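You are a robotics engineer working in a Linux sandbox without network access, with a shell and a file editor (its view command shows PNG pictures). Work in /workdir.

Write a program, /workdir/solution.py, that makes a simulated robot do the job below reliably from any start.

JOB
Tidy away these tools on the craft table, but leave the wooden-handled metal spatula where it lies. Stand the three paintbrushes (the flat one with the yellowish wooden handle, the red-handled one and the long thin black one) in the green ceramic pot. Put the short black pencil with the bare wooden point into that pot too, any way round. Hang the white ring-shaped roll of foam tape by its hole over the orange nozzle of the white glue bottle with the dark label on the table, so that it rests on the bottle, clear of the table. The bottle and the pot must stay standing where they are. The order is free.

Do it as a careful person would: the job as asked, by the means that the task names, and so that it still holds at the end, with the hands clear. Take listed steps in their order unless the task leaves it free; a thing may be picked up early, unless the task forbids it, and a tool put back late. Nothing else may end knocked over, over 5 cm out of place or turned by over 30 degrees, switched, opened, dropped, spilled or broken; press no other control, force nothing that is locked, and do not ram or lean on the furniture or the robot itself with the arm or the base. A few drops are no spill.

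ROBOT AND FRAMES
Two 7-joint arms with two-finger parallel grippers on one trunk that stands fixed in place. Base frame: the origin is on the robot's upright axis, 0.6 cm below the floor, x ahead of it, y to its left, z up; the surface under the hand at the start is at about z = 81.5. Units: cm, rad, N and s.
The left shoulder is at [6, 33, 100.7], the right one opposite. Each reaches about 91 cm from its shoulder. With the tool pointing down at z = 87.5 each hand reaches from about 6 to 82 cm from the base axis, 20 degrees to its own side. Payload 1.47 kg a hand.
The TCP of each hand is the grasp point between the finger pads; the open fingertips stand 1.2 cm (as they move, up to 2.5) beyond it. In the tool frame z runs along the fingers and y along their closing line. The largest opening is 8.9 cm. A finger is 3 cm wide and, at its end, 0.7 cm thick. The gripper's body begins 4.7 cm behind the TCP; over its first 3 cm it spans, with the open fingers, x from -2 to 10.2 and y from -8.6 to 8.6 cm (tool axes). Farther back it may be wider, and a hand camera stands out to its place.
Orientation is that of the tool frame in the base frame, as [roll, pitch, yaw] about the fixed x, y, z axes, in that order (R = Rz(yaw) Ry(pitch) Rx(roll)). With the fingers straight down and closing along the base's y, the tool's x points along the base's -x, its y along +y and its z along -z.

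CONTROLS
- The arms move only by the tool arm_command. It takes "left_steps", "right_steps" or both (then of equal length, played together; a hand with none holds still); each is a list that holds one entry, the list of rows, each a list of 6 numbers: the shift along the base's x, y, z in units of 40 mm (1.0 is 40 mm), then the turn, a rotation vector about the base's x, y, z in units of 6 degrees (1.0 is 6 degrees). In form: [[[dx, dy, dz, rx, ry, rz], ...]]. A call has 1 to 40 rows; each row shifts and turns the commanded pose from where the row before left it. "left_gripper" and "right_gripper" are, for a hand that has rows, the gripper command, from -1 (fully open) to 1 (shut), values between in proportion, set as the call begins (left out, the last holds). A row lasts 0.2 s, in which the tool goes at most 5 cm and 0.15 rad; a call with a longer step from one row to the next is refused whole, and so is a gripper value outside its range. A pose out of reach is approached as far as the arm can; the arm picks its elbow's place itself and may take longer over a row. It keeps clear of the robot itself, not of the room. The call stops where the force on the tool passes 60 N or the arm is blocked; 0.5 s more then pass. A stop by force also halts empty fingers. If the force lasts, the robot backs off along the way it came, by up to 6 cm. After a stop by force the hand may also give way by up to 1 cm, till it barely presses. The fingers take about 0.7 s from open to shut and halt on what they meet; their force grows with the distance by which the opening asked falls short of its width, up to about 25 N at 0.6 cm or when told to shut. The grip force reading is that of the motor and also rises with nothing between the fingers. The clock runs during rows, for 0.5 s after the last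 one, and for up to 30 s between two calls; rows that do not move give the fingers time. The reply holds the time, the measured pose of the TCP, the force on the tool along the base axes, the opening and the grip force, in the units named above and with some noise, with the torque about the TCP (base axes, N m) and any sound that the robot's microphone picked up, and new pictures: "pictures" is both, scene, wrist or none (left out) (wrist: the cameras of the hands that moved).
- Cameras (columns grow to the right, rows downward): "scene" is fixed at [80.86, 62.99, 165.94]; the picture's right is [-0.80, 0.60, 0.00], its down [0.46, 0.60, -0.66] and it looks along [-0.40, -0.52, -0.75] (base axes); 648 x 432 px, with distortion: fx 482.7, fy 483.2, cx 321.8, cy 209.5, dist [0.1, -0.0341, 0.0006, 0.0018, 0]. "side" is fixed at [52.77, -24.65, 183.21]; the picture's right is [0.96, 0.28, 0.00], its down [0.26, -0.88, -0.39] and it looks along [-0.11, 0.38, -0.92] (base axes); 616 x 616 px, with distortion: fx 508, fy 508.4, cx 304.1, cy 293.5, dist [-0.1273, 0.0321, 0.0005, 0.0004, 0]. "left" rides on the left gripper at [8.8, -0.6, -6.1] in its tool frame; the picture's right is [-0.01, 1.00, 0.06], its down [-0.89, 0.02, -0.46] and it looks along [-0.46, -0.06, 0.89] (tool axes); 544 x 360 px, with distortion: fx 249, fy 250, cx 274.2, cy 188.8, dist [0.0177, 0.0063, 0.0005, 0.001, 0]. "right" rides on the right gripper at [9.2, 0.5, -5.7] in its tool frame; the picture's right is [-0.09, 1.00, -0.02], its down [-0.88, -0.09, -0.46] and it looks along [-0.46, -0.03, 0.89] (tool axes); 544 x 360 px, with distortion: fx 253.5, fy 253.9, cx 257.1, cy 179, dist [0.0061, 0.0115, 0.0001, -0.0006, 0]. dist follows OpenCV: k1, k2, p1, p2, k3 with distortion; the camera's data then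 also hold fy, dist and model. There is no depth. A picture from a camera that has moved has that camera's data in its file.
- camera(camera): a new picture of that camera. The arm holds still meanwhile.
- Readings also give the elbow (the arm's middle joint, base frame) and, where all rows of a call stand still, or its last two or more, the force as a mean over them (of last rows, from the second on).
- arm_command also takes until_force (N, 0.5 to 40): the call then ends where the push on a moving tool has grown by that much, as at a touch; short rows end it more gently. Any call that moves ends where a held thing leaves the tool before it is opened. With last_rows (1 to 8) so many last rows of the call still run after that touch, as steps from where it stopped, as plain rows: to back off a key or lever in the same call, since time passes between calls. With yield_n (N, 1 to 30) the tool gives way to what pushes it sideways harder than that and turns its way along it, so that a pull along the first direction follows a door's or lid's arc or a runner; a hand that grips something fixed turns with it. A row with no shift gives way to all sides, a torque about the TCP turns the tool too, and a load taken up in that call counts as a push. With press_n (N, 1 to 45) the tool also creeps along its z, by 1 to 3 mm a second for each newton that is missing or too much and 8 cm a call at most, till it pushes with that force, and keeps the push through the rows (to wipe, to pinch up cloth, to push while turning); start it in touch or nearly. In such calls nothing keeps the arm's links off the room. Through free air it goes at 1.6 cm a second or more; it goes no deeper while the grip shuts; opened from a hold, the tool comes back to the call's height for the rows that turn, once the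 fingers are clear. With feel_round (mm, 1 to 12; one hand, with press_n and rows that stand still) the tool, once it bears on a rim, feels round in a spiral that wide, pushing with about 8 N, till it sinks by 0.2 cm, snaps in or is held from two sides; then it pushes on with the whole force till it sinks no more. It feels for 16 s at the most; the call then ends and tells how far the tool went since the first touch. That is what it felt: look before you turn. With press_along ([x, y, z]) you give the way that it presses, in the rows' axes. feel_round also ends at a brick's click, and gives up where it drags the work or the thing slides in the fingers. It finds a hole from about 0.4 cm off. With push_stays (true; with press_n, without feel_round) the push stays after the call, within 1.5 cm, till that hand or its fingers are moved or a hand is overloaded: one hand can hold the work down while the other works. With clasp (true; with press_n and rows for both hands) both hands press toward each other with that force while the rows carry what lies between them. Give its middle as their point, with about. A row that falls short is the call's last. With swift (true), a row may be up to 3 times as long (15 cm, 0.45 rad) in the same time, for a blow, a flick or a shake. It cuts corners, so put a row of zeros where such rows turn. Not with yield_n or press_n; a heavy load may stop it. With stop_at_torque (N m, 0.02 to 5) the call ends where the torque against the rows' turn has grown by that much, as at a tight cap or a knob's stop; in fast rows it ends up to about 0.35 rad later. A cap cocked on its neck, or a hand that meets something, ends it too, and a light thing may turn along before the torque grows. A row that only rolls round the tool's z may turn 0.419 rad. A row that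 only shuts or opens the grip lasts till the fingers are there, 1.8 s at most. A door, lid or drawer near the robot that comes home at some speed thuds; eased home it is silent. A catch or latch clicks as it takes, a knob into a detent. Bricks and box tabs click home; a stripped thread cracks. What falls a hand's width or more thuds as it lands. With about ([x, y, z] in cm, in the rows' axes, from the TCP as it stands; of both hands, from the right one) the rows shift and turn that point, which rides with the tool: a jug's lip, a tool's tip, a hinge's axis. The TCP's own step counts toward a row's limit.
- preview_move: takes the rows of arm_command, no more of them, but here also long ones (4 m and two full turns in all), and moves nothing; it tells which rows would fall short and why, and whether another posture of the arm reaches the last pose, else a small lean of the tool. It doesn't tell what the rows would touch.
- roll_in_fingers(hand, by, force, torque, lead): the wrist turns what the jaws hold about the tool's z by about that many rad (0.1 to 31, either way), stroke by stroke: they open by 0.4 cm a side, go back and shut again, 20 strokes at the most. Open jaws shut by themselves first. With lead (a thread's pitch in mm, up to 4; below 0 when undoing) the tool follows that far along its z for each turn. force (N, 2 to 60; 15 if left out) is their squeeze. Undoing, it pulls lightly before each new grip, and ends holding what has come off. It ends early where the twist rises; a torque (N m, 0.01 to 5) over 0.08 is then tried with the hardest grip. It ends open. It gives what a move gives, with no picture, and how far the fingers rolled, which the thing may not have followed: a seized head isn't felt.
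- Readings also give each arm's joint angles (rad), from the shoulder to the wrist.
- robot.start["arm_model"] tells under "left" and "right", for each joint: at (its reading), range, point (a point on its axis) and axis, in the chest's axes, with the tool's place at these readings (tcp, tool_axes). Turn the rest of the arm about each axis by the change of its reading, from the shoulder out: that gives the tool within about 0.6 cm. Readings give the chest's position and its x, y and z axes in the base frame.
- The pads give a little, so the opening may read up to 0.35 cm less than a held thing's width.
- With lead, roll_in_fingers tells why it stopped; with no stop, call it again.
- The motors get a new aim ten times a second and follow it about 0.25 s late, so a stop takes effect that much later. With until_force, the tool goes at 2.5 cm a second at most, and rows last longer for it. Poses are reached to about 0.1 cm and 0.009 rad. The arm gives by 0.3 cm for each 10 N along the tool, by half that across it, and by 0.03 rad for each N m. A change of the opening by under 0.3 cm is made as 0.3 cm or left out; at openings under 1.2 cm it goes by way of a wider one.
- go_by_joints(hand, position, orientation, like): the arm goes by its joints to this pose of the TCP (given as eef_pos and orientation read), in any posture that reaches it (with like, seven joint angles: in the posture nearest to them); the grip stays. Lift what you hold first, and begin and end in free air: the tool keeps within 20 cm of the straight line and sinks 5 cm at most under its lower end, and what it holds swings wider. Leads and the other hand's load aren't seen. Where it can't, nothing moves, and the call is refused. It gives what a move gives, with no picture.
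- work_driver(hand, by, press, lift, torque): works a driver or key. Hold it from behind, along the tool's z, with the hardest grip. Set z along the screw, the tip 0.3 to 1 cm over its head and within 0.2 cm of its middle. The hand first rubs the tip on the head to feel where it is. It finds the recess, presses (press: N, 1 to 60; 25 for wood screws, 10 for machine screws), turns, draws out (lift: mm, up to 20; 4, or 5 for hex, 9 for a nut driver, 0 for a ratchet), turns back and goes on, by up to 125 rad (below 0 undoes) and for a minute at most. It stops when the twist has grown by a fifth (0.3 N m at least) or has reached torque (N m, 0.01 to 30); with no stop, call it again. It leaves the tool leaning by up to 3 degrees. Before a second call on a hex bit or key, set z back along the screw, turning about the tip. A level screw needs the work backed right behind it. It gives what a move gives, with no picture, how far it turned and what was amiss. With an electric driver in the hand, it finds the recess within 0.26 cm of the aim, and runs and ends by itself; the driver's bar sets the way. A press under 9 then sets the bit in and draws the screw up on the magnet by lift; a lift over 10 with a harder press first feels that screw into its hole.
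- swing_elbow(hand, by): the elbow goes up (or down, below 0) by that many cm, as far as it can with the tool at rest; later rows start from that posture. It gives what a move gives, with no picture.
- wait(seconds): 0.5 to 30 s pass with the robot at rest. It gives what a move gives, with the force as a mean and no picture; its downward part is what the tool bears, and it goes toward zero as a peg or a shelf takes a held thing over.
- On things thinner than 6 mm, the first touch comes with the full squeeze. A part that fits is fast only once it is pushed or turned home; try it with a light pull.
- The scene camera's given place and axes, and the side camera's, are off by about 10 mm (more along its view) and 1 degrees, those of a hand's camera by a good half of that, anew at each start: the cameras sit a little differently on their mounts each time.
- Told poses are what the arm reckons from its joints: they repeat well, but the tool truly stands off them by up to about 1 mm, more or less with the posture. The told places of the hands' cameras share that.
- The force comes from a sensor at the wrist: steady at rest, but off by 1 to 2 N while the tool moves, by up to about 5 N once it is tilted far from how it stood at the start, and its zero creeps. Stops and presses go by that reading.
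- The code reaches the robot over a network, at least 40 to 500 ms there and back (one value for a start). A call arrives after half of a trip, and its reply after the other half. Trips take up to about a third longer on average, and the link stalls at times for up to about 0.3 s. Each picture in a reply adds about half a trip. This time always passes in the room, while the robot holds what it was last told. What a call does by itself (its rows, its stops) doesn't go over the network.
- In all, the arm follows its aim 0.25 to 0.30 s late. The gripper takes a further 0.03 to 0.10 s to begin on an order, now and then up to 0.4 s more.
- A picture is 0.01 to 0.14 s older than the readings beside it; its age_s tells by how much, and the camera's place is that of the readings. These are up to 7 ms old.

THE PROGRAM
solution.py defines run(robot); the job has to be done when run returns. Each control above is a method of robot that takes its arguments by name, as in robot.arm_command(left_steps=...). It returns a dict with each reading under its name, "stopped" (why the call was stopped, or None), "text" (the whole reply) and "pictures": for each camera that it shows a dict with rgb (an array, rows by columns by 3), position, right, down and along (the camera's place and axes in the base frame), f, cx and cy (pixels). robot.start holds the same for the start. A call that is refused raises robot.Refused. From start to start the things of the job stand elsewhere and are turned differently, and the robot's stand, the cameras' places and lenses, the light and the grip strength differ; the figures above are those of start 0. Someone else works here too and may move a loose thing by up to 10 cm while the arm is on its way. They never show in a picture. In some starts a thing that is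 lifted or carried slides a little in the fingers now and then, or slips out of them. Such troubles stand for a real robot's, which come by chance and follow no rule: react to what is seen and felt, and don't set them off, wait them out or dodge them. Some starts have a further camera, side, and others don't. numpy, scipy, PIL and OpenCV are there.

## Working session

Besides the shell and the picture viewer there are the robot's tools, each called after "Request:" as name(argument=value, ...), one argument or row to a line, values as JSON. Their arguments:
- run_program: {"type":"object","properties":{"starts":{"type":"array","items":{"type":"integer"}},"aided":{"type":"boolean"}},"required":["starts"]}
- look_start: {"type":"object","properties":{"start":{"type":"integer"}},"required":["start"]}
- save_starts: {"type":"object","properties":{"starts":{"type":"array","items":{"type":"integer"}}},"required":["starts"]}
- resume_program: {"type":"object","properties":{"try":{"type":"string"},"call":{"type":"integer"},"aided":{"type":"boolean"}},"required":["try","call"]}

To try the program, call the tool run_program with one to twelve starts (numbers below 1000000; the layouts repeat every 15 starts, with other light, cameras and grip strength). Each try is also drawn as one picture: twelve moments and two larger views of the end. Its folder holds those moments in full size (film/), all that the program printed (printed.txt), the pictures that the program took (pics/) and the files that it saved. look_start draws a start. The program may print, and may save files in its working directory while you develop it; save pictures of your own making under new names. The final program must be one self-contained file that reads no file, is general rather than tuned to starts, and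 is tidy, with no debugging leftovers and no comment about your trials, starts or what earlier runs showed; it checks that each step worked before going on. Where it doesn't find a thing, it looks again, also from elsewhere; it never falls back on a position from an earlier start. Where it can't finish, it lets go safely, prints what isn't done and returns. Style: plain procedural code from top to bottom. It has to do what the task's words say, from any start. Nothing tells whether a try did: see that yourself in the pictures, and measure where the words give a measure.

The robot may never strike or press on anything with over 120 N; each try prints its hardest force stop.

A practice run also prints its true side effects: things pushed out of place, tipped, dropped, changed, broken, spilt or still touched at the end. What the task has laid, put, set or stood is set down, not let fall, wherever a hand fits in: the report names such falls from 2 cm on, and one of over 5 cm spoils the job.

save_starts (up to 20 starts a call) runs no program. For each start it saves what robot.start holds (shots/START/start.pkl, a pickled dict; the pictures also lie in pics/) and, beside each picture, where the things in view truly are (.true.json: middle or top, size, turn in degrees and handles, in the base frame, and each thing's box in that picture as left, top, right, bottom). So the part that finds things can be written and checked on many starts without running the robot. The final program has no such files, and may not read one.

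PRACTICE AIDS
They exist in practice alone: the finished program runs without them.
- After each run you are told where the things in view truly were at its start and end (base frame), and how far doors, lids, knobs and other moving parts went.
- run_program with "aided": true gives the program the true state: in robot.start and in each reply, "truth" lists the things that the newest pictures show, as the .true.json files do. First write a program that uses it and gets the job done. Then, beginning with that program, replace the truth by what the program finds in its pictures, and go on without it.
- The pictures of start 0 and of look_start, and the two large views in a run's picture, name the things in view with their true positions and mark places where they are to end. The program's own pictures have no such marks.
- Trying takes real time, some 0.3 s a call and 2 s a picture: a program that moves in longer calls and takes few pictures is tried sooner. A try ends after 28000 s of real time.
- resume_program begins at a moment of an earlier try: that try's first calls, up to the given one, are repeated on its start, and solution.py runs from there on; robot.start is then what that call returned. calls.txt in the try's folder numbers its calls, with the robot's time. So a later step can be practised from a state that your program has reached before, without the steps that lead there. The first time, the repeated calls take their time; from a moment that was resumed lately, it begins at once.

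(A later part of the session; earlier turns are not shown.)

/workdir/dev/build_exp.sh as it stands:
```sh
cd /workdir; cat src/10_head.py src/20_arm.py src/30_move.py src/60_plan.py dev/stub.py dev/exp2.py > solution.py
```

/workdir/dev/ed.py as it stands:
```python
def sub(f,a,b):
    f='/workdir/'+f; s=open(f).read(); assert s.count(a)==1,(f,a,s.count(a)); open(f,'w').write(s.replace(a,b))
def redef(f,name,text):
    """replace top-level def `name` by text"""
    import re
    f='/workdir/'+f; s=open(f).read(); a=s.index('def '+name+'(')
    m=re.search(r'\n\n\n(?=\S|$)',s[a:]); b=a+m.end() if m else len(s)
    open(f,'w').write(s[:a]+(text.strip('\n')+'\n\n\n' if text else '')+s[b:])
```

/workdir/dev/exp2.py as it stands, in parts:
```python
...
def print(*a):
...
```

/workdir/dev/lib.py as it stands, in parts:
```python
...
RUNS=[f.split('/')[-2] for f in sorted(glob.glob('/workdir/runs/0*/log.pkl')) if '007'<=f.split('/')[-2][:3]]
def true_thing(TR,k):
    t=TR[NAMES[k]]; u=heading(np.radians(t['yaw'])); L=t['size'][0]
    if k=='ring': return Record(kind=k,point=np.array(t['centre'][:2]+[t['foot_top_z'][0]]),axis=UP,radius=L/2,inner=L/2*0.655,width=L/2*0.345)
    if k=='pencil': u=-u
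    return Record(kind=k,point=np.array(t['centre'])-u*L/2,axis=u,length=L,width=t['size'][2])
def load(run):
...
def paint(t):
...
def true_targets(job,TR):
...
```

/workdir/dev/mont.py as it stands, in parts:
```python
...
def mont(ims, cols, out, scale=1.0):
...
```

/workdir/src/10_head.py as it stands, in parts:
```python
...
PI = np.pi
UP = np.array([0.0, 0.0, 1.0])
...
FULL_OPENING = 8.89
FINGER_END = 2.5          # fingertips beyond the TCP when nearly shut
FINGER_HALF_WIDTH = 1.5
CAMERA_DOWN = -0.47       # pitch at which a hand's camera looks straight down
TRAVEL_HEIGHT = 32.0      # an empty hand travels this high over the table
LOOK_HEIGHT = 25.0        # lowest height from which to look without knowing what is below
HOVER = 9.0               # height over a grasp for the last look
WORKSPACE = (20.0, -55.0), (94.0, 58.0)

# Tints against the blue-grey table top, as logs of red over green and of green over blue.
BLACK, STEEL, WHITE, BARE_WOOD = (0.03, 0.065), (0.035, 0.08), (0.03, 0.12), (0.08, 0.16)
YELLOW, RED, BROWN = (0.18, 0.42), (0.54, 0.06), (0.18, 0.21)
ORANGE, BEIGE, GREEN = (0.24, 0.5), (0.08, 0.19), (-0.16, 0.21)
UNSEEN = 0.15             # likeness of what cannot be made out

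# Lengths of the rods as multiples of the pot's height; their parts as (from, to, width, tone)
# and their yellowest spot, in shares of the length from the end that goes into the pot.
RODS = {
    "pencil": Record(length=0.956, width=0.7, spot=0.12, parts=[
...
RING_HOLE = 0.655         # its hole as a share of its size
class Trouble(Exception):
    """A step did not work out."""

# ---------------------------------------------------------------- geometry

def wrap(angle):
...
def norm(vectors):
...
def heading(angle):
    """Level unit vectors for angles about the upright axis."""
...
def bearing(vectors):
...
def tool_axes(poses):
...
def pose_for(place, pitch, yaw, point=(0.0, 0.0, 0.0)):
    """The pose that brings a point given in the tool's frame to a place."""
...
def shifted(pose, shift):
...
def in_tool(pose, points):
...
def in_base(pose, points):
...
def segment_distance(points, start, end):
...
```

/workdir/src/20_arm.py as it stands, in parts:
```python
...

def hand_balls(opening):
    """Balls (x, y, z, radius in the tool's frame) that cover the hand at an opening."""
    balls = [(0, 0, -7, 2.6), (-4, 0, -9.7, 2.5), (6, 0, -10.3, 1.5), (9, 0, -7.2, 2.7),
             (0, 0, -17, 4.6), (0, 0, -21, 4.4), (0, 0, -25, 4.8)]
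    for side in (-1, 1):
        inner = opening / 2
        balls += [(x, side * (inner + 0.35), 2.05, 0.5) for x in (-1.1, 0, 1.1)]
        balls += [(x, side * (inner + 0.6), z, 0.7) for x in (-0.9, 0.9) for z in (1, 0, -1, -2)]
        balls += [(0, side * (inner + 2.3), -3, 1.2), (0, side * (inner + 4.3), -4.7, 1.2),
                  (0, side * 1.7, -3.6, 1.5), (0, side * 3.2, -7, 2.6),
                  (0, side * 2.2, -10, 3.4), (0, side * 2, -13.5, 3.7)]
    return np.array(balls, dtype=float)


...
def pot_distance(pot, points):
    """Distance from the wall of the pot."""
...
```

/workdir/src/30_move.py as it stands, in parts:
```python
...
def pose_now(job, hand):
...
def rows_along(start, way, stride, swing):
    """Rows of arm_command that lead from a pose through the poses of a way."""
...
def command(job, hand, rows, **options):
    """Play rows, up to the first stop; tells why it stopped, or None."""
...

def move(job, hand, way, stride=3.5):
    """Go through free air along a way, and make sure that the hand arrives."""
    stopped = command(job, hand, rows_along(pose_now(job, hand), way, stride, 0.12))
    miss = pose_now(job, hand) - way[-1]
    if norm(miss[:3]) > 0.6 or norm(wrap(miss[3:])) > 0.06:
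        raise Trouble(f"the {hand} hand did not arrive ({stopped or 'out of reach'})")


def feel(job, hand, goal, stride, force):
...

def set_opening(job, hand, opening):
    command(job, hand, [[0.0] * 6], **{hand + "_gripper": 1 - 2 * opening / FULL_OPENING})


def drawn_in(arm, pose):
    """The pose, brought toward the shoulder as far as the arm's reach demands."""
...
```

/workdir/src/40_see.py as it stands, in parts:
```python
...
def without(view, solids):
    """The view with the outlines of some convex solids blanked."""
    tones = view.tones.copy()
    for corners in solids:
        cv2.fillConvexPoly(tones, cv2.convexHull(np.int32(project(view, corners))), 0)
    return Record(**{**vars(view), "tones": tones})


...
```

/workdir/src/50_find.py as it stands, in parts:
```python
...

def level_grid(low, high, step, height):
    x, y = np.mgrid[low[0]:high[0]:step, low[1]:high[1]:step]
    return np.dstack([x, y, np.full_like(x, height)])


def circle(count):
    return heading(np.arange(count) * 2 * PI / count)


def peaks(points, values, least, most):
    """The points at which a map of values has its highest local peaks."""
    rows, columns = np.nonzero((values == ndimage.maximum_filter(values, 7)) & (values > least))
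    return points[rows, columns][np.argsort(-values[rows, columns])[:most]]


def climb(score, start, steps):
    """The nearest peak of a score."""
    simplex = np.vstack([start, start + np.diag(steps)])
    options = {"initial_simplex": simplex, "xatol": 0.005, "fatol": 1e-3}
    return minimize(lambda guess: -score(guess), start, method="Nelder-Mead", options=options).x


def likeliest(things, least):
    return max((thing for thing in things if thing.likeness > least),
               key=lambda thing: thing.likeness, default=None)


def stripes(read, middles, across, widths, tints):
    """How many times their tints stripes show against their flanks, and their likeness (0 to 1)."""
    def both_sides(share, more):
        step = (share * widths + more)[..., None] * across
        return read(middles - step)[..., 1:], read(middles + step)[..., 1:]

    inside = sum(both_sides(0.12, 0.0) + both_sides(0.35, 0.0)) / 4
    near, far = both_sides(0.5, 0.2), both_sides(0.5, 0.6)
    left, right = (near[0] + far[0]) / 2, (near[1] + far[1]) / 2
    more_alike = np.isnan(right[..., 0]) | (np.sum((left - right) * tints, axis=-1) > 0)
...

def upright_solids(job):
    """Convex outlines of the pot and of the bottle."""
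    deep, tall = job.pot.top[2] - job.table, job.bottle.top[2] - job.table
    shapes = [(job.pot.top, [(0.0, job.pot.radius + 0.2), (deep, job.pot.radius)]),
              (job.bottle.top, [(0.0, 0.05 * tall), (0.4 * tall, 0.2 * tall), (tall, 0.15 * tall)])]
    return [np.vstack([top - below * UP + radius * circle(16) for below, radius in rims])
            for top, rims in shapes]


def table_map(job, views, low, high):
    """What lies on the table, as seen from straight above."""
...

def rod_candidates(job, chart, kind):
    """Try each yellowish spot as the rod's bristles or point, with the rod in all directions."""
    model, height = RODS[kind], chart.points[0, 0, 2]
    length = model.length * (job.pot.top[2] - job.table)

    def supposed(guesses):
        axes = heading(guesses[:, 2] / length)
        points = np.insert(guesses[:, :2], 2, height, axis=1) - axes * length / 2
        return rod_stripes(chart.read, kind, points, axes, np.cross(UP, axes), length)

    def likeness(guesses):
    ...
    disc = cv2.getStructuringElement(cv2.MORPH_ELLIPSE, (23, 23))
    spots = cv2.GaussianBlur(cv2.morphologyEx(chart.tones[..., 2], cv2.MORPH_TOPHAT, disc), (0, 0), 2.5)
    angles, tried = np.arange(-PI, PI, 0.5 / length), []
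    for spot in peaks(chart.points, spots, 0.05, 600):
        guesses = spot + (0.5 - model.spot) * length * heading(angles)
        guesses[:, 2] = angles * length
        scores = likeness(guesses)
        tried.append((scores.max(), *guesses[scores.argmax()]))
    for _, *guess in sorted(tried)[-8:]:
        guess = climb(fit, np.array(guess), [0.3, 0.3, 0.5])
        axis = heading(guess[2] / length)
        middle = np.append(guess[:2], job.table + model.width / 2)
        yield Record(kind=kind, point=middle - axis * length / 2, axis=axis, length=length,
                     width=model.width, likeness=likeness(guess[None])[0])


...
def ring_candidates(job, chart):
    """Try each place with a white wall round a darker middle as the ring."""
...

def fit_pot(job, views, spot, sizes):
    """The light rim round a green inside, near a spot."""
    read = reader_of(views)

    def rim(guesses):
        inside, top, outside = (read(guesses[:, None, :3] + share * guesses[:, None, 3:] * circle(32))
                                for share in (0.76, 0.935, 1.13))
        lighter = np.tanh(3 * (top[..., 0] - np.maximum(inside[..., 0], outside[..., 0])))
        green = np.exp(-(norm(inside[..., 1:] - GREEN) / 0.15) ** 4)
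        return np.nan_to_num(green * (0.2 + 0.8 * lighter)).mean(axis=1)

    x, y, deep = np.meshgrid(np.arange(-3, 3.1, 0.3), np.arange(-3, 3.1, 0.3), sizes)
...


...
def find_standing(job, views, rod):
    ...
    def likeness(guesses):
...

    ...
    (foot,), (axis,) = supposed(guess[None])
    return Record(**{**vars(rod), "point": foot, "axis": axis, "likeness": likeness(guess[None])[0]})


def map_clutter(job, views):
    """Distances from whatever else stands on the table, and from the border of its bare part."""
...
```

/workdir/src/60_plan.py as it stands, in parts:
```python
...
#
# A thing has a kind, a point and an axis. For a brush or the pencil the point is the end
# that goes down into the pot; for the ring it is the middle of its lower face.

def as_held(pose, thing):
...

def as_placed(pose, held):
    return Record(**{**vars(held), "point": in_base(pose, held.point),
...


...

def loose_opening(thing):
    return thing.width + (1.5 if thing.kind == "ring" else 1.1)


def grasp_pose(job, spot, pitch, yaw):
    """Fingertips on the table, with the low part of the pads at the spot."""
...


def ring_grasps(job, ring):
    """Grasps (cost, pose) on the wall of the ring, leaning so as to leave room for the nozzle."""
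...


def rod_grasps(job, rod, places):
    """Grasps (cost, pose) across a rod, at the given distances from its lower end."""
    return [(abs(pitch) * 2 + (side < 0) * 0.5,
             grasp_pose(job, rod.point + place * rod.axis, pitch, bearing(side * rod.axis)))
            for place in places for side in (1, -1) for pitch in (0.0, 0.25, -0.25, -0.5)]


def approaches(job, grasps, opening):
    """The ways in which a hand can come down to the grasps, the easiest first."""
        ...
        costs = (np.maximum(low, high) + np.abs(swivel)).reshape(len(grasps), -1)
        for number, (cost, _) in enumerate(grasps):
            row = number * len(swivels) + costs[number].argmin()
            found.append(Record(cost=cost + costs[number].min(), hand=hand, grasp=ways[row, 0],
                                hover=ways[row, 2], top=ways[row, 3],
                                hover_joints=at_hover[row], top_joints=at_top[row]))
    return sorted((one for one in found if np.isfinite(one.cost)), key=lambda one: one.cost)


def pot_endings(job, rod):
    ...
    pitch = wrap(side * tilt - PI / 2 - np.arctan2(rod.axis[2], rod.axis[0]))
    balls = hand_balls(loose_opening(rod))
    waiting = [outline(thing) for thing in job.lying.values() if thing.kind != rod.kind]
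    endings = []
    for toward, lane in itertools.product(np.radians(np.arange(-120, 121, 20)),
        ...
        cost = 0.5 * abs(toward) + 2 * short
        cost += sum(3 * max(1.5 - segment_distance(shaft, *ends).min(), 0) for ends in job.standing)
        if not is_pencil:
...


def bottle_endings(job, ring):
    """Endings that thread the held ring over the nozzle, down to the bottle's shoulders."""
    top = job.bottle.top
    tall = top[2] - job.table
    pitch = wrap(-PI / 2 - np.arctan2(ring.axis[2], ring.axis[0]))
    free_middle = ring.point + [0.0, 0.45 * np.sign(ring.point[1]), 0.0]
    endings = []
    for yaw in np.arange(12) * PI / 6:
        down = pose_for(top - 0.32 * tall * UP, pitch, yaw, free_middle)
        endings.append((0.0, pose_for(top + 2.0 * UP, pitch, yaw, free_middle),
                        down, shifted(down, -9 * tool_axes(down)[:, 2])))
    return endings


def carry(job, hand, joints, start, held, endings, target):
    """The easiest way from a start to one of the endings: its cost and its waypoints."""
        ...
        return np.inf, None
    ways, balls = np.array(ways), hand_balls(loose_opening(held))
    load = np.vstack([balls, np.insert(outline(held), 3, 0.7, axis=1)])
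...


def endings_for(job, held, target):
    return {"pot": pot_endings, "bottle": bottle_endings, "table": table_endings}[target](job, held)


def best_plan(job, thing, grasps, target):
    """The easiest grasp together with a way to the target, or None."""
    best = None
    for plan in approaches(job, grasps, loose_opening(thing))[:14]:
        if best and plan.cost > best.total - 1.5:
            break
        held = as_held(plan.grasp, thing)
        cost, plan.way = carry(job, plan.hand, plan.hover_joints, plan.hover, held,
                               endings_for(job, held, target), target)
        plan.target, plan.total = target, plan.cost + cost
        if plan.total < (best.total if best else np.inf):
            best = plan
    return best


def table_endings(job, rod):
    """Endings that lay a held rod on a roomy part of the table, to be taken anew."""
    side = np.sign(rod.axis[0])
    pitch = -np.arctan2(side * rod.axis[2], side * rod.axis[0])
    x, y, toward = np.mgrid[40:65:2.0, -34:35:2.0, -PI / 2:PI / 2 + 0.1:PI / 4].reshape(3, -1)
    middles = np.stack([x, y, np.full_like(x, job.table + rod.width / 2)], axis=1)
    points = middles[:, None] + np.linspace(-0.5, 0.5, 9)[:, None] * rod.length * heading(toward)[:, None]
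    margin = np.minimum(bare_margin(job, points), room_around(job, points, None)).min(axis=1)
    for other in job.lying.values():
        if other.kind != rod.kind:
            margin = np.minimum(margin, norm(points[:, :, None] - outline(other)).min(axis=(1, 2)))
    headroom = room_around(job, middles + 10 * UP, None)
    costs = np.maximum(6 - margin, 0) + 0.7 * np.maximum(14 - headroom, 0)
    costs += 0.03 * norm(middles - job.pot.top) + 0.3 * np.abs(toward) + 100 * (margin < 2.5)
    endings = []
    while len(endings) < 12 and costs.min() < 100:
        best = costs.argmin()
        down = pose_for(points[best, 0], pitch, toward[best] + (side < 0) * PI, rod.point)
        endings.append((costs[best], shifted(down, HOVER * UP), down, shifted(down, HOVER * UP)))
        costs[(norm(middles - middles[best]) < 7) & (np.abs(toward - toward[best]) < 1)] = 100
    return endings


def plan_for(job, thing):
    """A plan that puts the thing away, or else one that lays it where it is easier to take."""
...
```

View /workdir/dev/out/m.png

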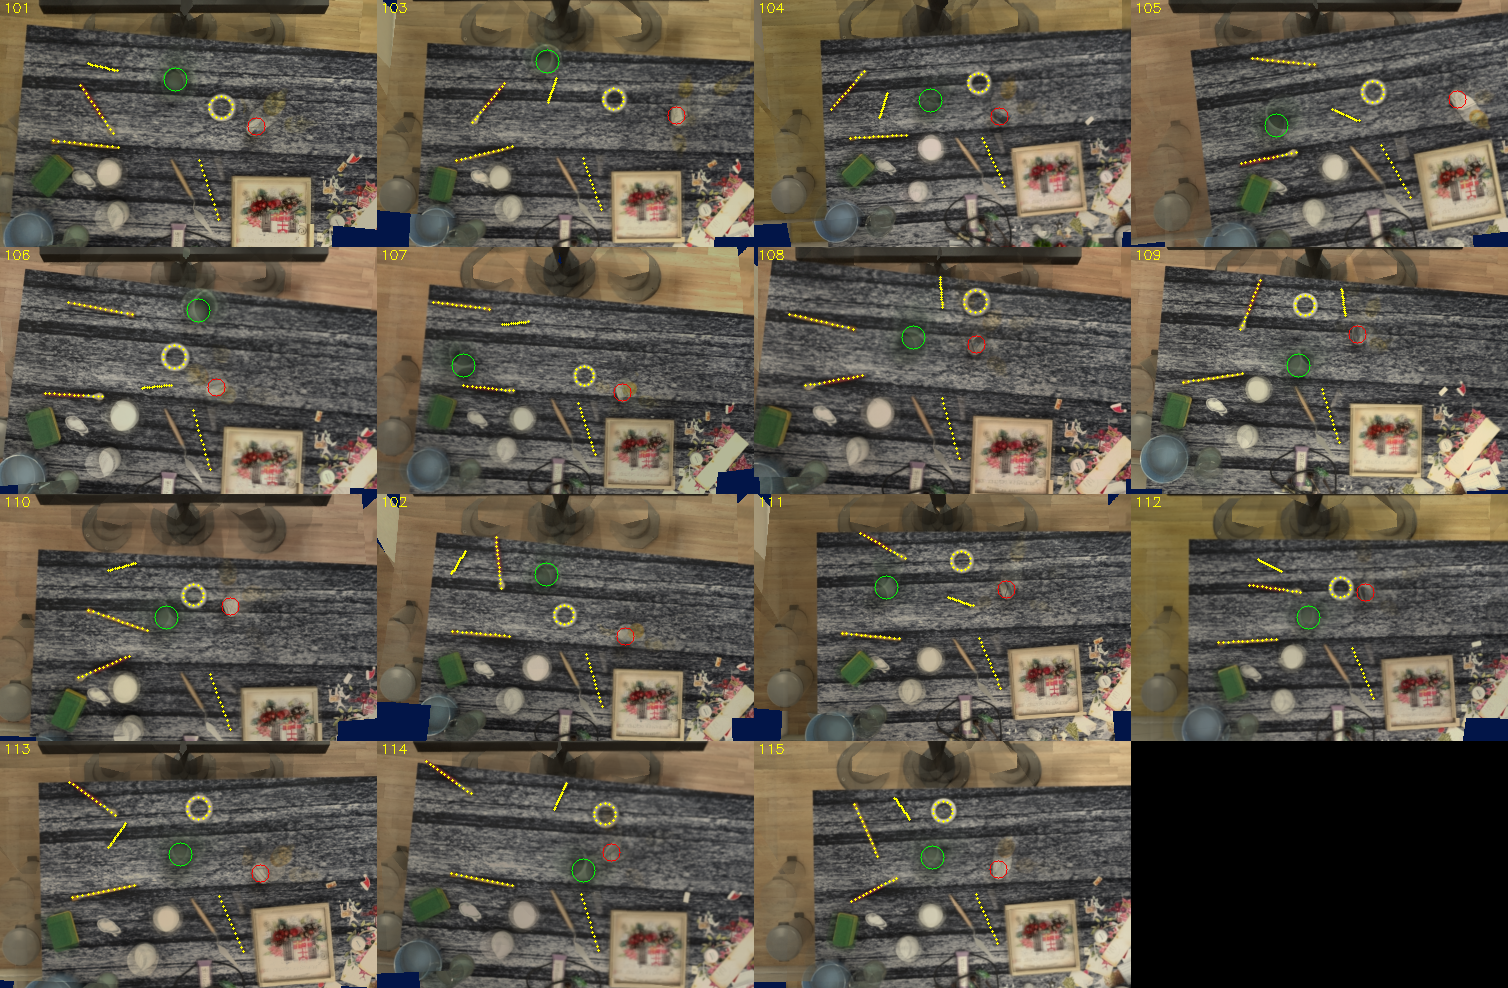

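```bash
cd /workdir && cp -r src dev/src_bak1 && cat > /tmp/e1.py <<'E'
import sys; sys.path.insert(0,'/workdir/dev')
from ed import *
H,A,M,S,F,P=['src/'+n for n in ('10_head.py','20_arm.py','30_move.py','40_see.py','50_find.py','60_plan.py')]
sub(H,'''FINGER_END = 2.5          # fingertips beyond the TCP when nearly shut
FINGER_HALF_WIDTH = 1.5
''','''FINGER_HALF_WIDTH = 1.5
CAMERA_PLACE = (9.0, 0.0, -6.0)
''')
sub(H,'''LOOK_HEIGHT = 25.0        # lowest height from which to look without knowing what is below
''','''CLUTTER_HEIGHT = 3.5      # room to leave over other things that lie about
''')
sub(H,'''WORKSPACE = (20.0, -55.0), (94.0, 58.0)
''','''WORKSPACE = (20.0, -55.0), (94.0, 58.0)
MOST_SETBACKS = 9         # with any one thing

# From where the left hand looks over the table (x, y, height, pitch, yaw), the high views first.
SURVEY = [(40, 44, 35, -0.47, 0.0), (58, 40, 33, -0.47, 0.0), (46, 26, 35, -0.47, 0.0),
          (38, 8, 25, -0.47, -0.9), (54, 6, 25, -0.47, 0.0), (72, 8, 25, -0.55, 0.0),
          (62, 30, 25, -0.47, 0.0), (56, 16, 25, 0.1, 0.0), (42, 28, 25, -0.47, 1.57)]

NAMES = {"ring": "the foam tape", "pencil": "the pencil", "fine": "the thin black brush",
         "flat": "the flat brush", "red": "the red brush"}
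''')
sub(H,'''# ---------------------------------------------------------------- geometry
''','''def altered(record, **news):
    return Record(**{**vars(record), **news})


# ---------------------------------------------------------------- geometry
#
# A thing has a kind, a point and an axis. For a brush or the pencil (a rod) the point is the
# end that goes down into the pot; for the ring it is the middle of its lower face.
''')
open('/workdir/'+H,'a').write('''def level_grid(low, high, step, height):
    x, y = np.mgrid[low[0]:high[0]:step, low[1]:high[1]:step]
    return np.dstack([x, y, np.full_like(x, height)])


def circle(count):
    return heading(np.arange(count) * 2 * PI / count)


def as_held(pose, thing):
    return altered(thing, point=in_tool(pose, thing.point), axis=thing.axis @ tool_axes(pose))


def as_placed(pose, held):
    return altered(held, point=in_base(pose, held.point), axis=tool_axes(pose) @ held.axis)


def outline(thing):
    """Points along a rod or round the wall of the ring."""
    if thing.kind != "ring":
        return thing.point + np.linspace(0.4, thing.length - 0.4, 13)[:, None] * thing.axis
    tip = Rotation.align_vectors([thing.axis], [UP])[0]
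    return thing.point + tip.apply(circle(14) * thing.radius * (1 + RING_HOLE) / 2 + 0.4 * UP)


def distance_from(thing, points):
    if thing.kind == "ring":
        return norm(points - thing.point) - thing.radius
    return segment_distance(points, thing.point, thing.point + thing.length * thing.axis) - thing.width / 2


def displacement(thing, other):
    return norm(outline(thing) - outline(other)).max()


''')
for n in ('level_grid','circle'): redef(F,n,'')
for n in ('as_held','as_placed','outline','loose_opening'): redef(P,n,'')
sub(P,'''# A thing has a kind, a point and an axis. For a brush or the pencil the point is the end
# that goes down into the pot; for the ring it is the middle of its lower face.
''','''# Here a thing also has two openings: loose, to go round it, and tight, to hold it.
''')
sub(S,'Record(**{**vars(view), "tones": tones})','altered(view, tones=tones)')
sub(F,'Record(**{**vars(rod), "point": foot, "axis": axis, "likeness": likeness(guess[None])[0]})','altered(rod, point=foot, axis=axis, likeness=likeness(guess[None])[0])')

# ---- arm
sub(A,'def hand_balls(opening):','''def finger_end(opening):
    """How far the fingertips stand beyond the TCP."""
    return np.sqrt(5.5 ** 2 - (opening / 2 - 0.9) ** 2) - 3.0


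def hand_balls(opening):''')
redef(A,'room_around','''
def map_distance(distances, points):
    """Read a map of distances that covers the workspace in half-cm cells."""
    cell = np.clip(np.rint(2 * (points[..., :2] - WORKSPACE[0])).astype(int), 0, np.array(distances.shape) - 1)
    return distances[cell[..., 0], cell[..., 1]]


def standing_brushes(job):
    return [thing for kind, thing in job.placed.items() if kind not in ("ring", "pencil")]


def room_around(job, points, ignore=None):
    """Distance from everything that stands on the table, but for the thing to ignore."""
    over_clutter = np.maximum(points[..., 2] - job.table - CLUTTER_HEIGHT, 0)
    distances = [np.hypot(map_distance(job.maps.bulky, points), over_clutter)]
    distances += [distance_from(brush, points) - 0.5 for brush in standing_brushes(job)]
    if ignore != "pot":
        distances.append(pot_distance(job.pot, points))
    if ignore != "bottle":
        top, tall = job.bottle.top, job.bottle.top[2] - job.table
        body = (0.4, 0.24) if "ring" in job.placed else (0.47, 0.2)
        for below, radius in ((0.02, 0.04), (0.2, 0.1), body):
            distances.append(segment_distance(points, top - below * tall * UP, top - tall * UP)
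                             - radius * tall)
    return np.min(distances, axis=0)


def bare_margin(job, points):
    """Distance of points on the table from whatever lies on it."""
    return np.min([map_distance(job.maps.covered, points)]
                  + [distance_from(thing, points) for thing in job.lying.values()], axis=0)
''')

# ---- move
redef(M,'move','''
def move(job, hand, way, stride=3.5):
    """Go through free air along a way, and make sure that the hand arrives."""
    stopped = command(job, hand, rows_along(pose_now(job, hand), way, stride, 0.12))
    miss = pose_now(job, hand) - way[-1]
    if stopped or norm(miss[:3]) > 0.6 or norm(wrap(miss[3:])) > 0.06:
        raise Trouble(f"the {hand} hand stopped on its way ({stopped or 'out of reach'})")
''')
redef(M,'set_opening','''
def set_opening(job, hand, opening):
    grip = np.clip(1 - 2 * opening / FULL_OPENING, -1.0, 1.0)
    command(job, hand, [[0.0] * 6] * 6, **{hand + "_gripper": float(grip)})
''')

# ---- find
redef(F,'upright_solids','''
def brush_solids(job):
    """Convex outlines of the brushes in the pot."""
    return [np.vstack([brush.point + along * brush.axis + 1.5 * circle(8) for along in (0, brush.length + 1)])
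            for brush in standing_brushes(job)]


def upright_solids(job):
    """Convex outlines of the pot, of what stands in it and of the bottle."""
    deep, tall = job.pot.top[2] - job.table, job.bottle.top[2] - job.table
    shapes = [(job.pot.top, [(0.0, job.pot.radius + 0.2), (deep, job.pot.radius)]),
              (job.bottle.top, [(0.0, 0.05 * tall), (0.4 * tall, 0.2 * tall), (tall, 0.15 * tall)])]
    return brush_solids(job) + [np.vstack([top - below * UP + radius * circle(16) for below, radius in rims])
                                for top, rims in shapes]
''')
sub(F,'''def rod_candidates(job, chart, kind):
    """Try each yellowish spot as the rod's bristles or point, with the rod in all directions."""''','''def rod_candidates(job, chart, kind, expected):
    """Try where the rod is expected, and each yellowish spot as its bristles or point."""''')
sub(F,'''    for _, *guess in sorted(tried)[-8:]:
''','''    if expected:
        tried.append((1.0, *outline(expected).mean(axis=0)[:2], bearing(expected.axis) * length))
    for _, *guess in sorted(tried)[-8:]:
''')
sub(F,'def fit_pot(job','''def find_lying(job, chart, kind, least, expected=None):
    """The likeliest sighting of a thing on the table; less evidence will do where it is expected."""
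    def is_another(thing):
        return any(np.median(distance_from(other, outline(thing))) < 0.2 for other in job.lying.values())

    things = list(ring_candidates(job, chart) if kind == "ring" else rod_candidates(job, chart, kind, expected))
    for thing in things:
        if expected and displacement(thing, expected) < 1.0:
            thing.likeness += 0.25
    return likeliest(itertools.filterfalse(is_another, things), least)


def fit_pot(job''')
redef(F,'map_clutter','''
def map_clutter(job, chart):
    """Maps of the distances from the table's edge, from its covered and from its bulky patches."""
    points = level_grid(*WORKSPACE, 0.5, job.table)
    tones = cv2.medianBlur(np.nan_to_num(chart.read(points)), 3)
    bare = (norm(tones[..., 1:]) < 0.1) & (tones[..., 0] < 0.7)
    patches = ndimage.label(ndimage.binary_opening(bare, iterations=3))[0]
    largest = patches == np.bincount(patches.ravel())[1:].argmax() + 1
    top = cv2.fillConvexPoly(np.zeros(bare.shape, np.uint8), cv2.convexHull(cv2.findNonZero(np.uint8(largest))), 1)
    edge = ndimage.distance_transform_edt(top) / 2
    covered = ndimage.binary_opening(~bare & (edge > 2.0), np.ones((2, 2)))
    for thing in job.lying.values():
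        covered &= distance_from(thing, points) > 1.5
    for upright in (job.pot, job.bottle):
        covered &= norm((points - upright.top)[..., :2]) > 6.0
    bulky = ndimage.binary_opening(covered, np.ones((6, 6)))
    return Record(edge=edge, covered=ndimage.distance_transform_edt(~covered) / 2,
                  bulky=ndimage.distance_transform_edt(~bulky) / 2)
''')

# ---- plan
redef(P,'grasp_pose','''
def grasp_pose(job, thing, spot, pitch, yaw):
    """Fingertips on the table, with the low part of the pads at the spot."""
    end = finger_end(thing.tight)
    pose = pose_for(spot, pitch, yaw, [np.clip(3.5 * pitch, -1.15, 1.15), 0.0, end - 0.3])
    pose[2] = job.table + end * np.cos(pitch) + (FINGER_HALF_WIDTH - 0.1) * abs(np.sin(pitch))
    return pose
''')
redef(P,'ring_grasps','''
def outside_grasps(job, ring):
    """Grasps (cost, pose) across the whole ring."""
    return [(abs(pitch) * 2, grasp_pose(job, ring, ring.point, pitch, yaw))
            for yaw in np.arange(16) * PI / 8 for pitch in (0.0, -0.25, 0.25)]


def wall_grasps(job, ring):
    """Grasps on the wall of the ring, leaning so as to leave room for the nozzle."""
    wall = ring.radius * (1 + RING_HOLE) / 2 - 0.15
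    return [(5.0, grasp_pose(job, ring, ring.point + wall * heading(yaw + side * PI / 2), CAMERA_DOWN, yaw))
            for yaw in np.arange(12) * PI / 6 for side in (-1, 1)]
''')
sub(P,'grasp_pose(job, rod.point + place','grasp_pose(job, rod, rod.point + place')
sub(P,'"""Grasps (cost, pose) across a rod','"""Grasps across a rod')
sub(P,'def approaches(job, grasps, opening):','''def doubt(job, grasp, opening):
    """A cost for a grasp that puts a finger on something else, or is like one that has failed."""
    tips = [(x, side * (opening / 2 + 0.7), finger_end(opening)) for x in (-1.5, 0, 1.5) for side in (-1, 1)]
    cost = 10 * np.clip(0.5 - bare_margin(job, in_base(grasp, np.array(tips))).min(), 0, 0.6)
    return cost + sum(1.0 + 2.0 * (norm(wrap(grasp[3:] - failed[3:])) < 0.2)
                      for failed in job.failed_grasps if norm(grasp[:3] - failed[:3]) < 1.5)


def approaches(job, grasps, opening):''')
sub(P,'''        for number, (cost, _) in enumerate(grasps):
            row = number * len(swivels) + costs[number].argmin()
            found.append(Record(cost=cost + costs[number].min(), hand=hand, grasp=ways[row, 0],
                                hover=ways[row, 2], top=ways[row, 3],
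''','''        for number, (cost, grasp) in enumerate(grasps):
            row = number * len(swivels) + costs[number].argmin()
            found.append(Record(cost=cost + costs[number].min() + doubt(job, grasp, opening),
                                hand=hand, grasp=grasp, hover=ways[row, 2], top=ways[row, 3],
''')
sub(P,'''    balls = hand_balls(loose_opening(rod))
    waiting = [outline(thing) for thing in job.lying.values() if thing.kind != rod.kind]
''','''    balls = hand_balls(rod.loose)
    waiting = [outline(thing) for thing in job.lying.values()]
''')
sub(P,'max(1.5 - segment_distance(shaft, *ends).min(), 0) for ends in job.standing)','max(1.1 - distance_from(brush, shaft).min(), 0) for brush in standing_brushes(job))')
redef(P,'bottle_endings','''
def bottle_endings(job, ring):
    """Endings that thread the held ring over the nozzle, as far down as the hand has room."""
    top = job.bottle.top
    depth = min(0.39 * (top[2] - job.table), ring.point[2] + 4.5)
    pitch = wrap(-PI / 2 - np.arctan2(ring.axis[2], ring.axis[0]))
    free_middle = ring.point + [0.0, np.clip(ring.point[1], -0.8, 0.8), 0.0]
    endings = []
    for yaw in np.arange(12) * PI / 6:
        down = pose_for(top - depth * UP, pitch, yaw, free_middle)
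        endings.append((0.0, pose_for(top + 2.0 * UP, pitch, yaw, free_middle),
                        down, shifted(down, -9 * tool_axes(down)[:, 2])))
    return endings
''')
sub(P,'hand_balls(loose_opening(held))','hand_balls(held.loose)')
redef(P,'endings_for','')
redef(P,'table_endings','')
sub(P,'def carry(job, hand','''def table_endings(job, rod):
    """Endings that lay a held rod on a roomy part of the table, to be taken anew."""
    side = np.sign(rod.axis[0])
    pitch = -np.arctan2(side * rod.axis[2], side * rod.axis[0])
    x, y, toward = np.mgrid[40:65:2.0, -34:35:2.0, -PI / 2:PI / 2 + 0.1:PI / 4].reshape(3, -1)
    middles = np.stack([x, y, np.full_like(x, job.table + rod.width / 2)], axis=1)
    points = middles[:, None] + np.linspace(-0.5, 0.5, 9)[:, None] * rod.length * heading(toward)[:, None]
    margin = np.min([bare_margin(job, points), room_around(job, points),
                     map_distance(job.maps.edge, points) - 2.0], axis=(0, 2))
    headroom = room_around(job, middles + 14 * UP)
    costs = np.maximum(6 - margin, 0) + 0.7 * np.maximum(14 - headroom, 0)
    costs += 0.03 * norm(middles - job.pot.top) + 0.3 * np.abs(toward) + 100 * (margin < 2.5)
    endings = []
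    while len(endings) < 12 and costs.min() < 100:
        best = costs.argmin()
        down = pose_for(points[best, 0] - 0.3 * UP, pitch, toward[best] + (side < 0) * PI, rod.point)
        endings.append((costs[best], shifted(down, HOVER * UP), down, shifted(down, HOVER * UP)))
        costs[(norm(middles - middles[best]) < 7) & (np.abs(toward - toward[best]) < 1)] = 100
    return endings


def easiest_way(job, hand''')
redef(P,'best_plan','''
def best_plan(job, thing, grasps, target):
    """The easiest grasp together with a way to the target, or None."""
    endings = {"pot": pot_endings, "bottle": bottle_endings, "table": table_endings}[target]
    best = None
    for plan in approaches(job, grasps, thing.loose)[:14]:
        if best and plan.cost > best.total - 1.5:
            break
        plan.held, plan.target = as_held(plan.grasp, thing), target
        cost, way = easiest_way(job, plan.hand, plan.hover_joints, plan.hover, plan.held,
                                endings(job, plan.held), target)
        plan.total = plan.cost + cost
        if plan.total < (best.total if best else np.inf):
            best = plan
            *plan.way, plan.down, plan.away = way
    return best
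''')
redef(P,'plan_for','''
def ring_plan(job, ring):
    """A plan that holds the soft ring lightly: from outside where the fingers fit, else by its wall."""
    size, wall = 2 * ring.radius, ring.radius * (1 - RING_HOLE)
    whole = altered(ring, loose=min(size + 1.0, FULL_OPENING), tight=size - 0.6)
    by_wall = altered(ring, loose=wall + 1.5, tight=wall + 0.05)
    plans = [size < FULL_OPENING - 0.25 and best_plan(job, whole, outside_grasps(job, whole), "bottle"),
             best_plan(job, by_wall, wall_grasps(job, by_wall), "bottle")]
    return min(filter(None, plans), key=lambda plan: plan.total, default=None)


def rod_plan(job, rod):
    """A plan that puts a rod into the pot, or else one that lays it where it is easier to take."""
    rod, deep = altered(rod, loose=rod.width + 1.1, tight=0.0), job.pot.top[2] - job.table
    if rod.kind == "pencil":
        high, anywhere = [rod.length - 0.6], np.array([0.3, 0.55, 0.85]) * rod.length
    else:
        high, anywhere = [deep + 0.3, deep + 1.5], np.array([0.12, 0.25, 0.45, 0.68]) * rod.length
    direct = best_plan(job, rod, rod_grasps(job, rod, high), "pot")
    if direct and (direct.cost < 4.0 or rod.kind in job.laid_anew):
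        return direct
    grasps = [(cost + 2 * abs(place / rod.length - 0.55), pose)
              for place in anywhere for cost, pose in rod_grasps(job, rod, [place])]
    detour = best_plan(job, rod, grasps, "table")
    return detour if detour and (not direct or detour.cost + 1.5 < direct.cost) else direct
''')
E
python /tmp/e1.py
sed -i "s/^NAMES=/TNAMES=/; s/TR\[NAMES\[k\]\]/TR[TNAMES[k]]/" dev/lib.py
cat > dev/v14.py <<'E'
from lib import *
ims=[]
for r in [r for r in RUNS if r[:3] in('009','010') and r!='009_start102']:
    job,views=load(r); T=job.survey[-1].truth; true_targets(job,T); job.placed={}; job.lying={k:true_thing(T,k) for k in TNAMES}
    chart=table_map(job,job.survey,*WORKSPACE); m=map_clutter(job,chart)
    ring=likeliest(ring_candidates(job,chart),0); print(r,round(2*(ring.radius-job.lying['ring'].radius),2),end=' ')
    for v in views:
        if v.tag=='ring hover':
            c=true_thing(v.truth,'ring'); ring=likeliest(ring_candidates(job,table_map(job,[v],c.point-15,c.point+15)),0); print('hover',round(2*(ring.radius-c.radius),2),(ring.point-c.point)[:2],end=' ')
    print()
    P=paint(chart.read(level_grid(*WORKSPACE,0.5,job.table)))
    P[m.edge==0]//=3; P[m.covered==0]=(0,200,200); P[m.bulky==0]=(0,0,255)
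    ims.append(P)
mont(ims,4,'out/m.png',1.5)
E
cd dev; python v14.py
```

```text
009_start101 0.03 hover 0.04 [-0.09 -0.12] hover 0.07 [-0.03 -0.11] hover 0.02 [-0.15  0.22] hover 0.07 [-0.21 -0.  ] 
009_start103 0.07 hover 0.12 [-0.05  0.03] hover 0.09 [-0.09 -0.04] hover 0.08 [-0.08  0.02] 
009_start104 -0.1 hover 0.0 [ 0.09 -0.14] hover 0.0 [-0.08 -0.02] hover -0.04 [ 0.08 -0.1 ] hover -0.02 [-0.01 -0.04] 
009_start105 0.03 hover 0.04 [-0.12  0.01] hover 0.03 [-0.15 -0.04] hover 0.02 [-0.11 -0.02] hover 0.05 [-0.09 -0.08] 
009_start106 -0.03 hover 0.13 [-0.14  0.13] hover 0.15 [-0.16  0.19] 
009_start107 -0.0 hover -0.02 [0.02 0.06] hover -0.02 [0.05 0.03] 
009_start108 0.02 hover 0.07 [-0.06  0.08] hover 0.08 [-0.04  0.09] hover 0.04 [-0.06  0.06] hover 0.03 [-0.04  0.16] 
009_start109 -0.03 hover 0.01 [-0.03  0.03] 
009_start110 0.07 hover 0.08 [-0.09 -0.17] hover 0.08 [ 0.02 -0.18] hover 0.06 [-0.04 -0.03] hover 0.07 [-0.12 -0.2 ] 
010_start102 0.0 hover 0.07 [-0.13 -0.08] 
010_start111 0.04 hover 0.03 [-0.11 -0.02] 
010_start112 -0.03 hover 0.01 [ 0.24 -0.05] 
010_start113 0.12 hover 0.12 [-0.23  0.07] hover 0.07 [-0.13  0.1 ] 
010_start114 0.09 hover 0.16 [ 0.03 -0.23] 
010_start115 -0.01 hover 0.08 [-0.28  0.06] 
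```

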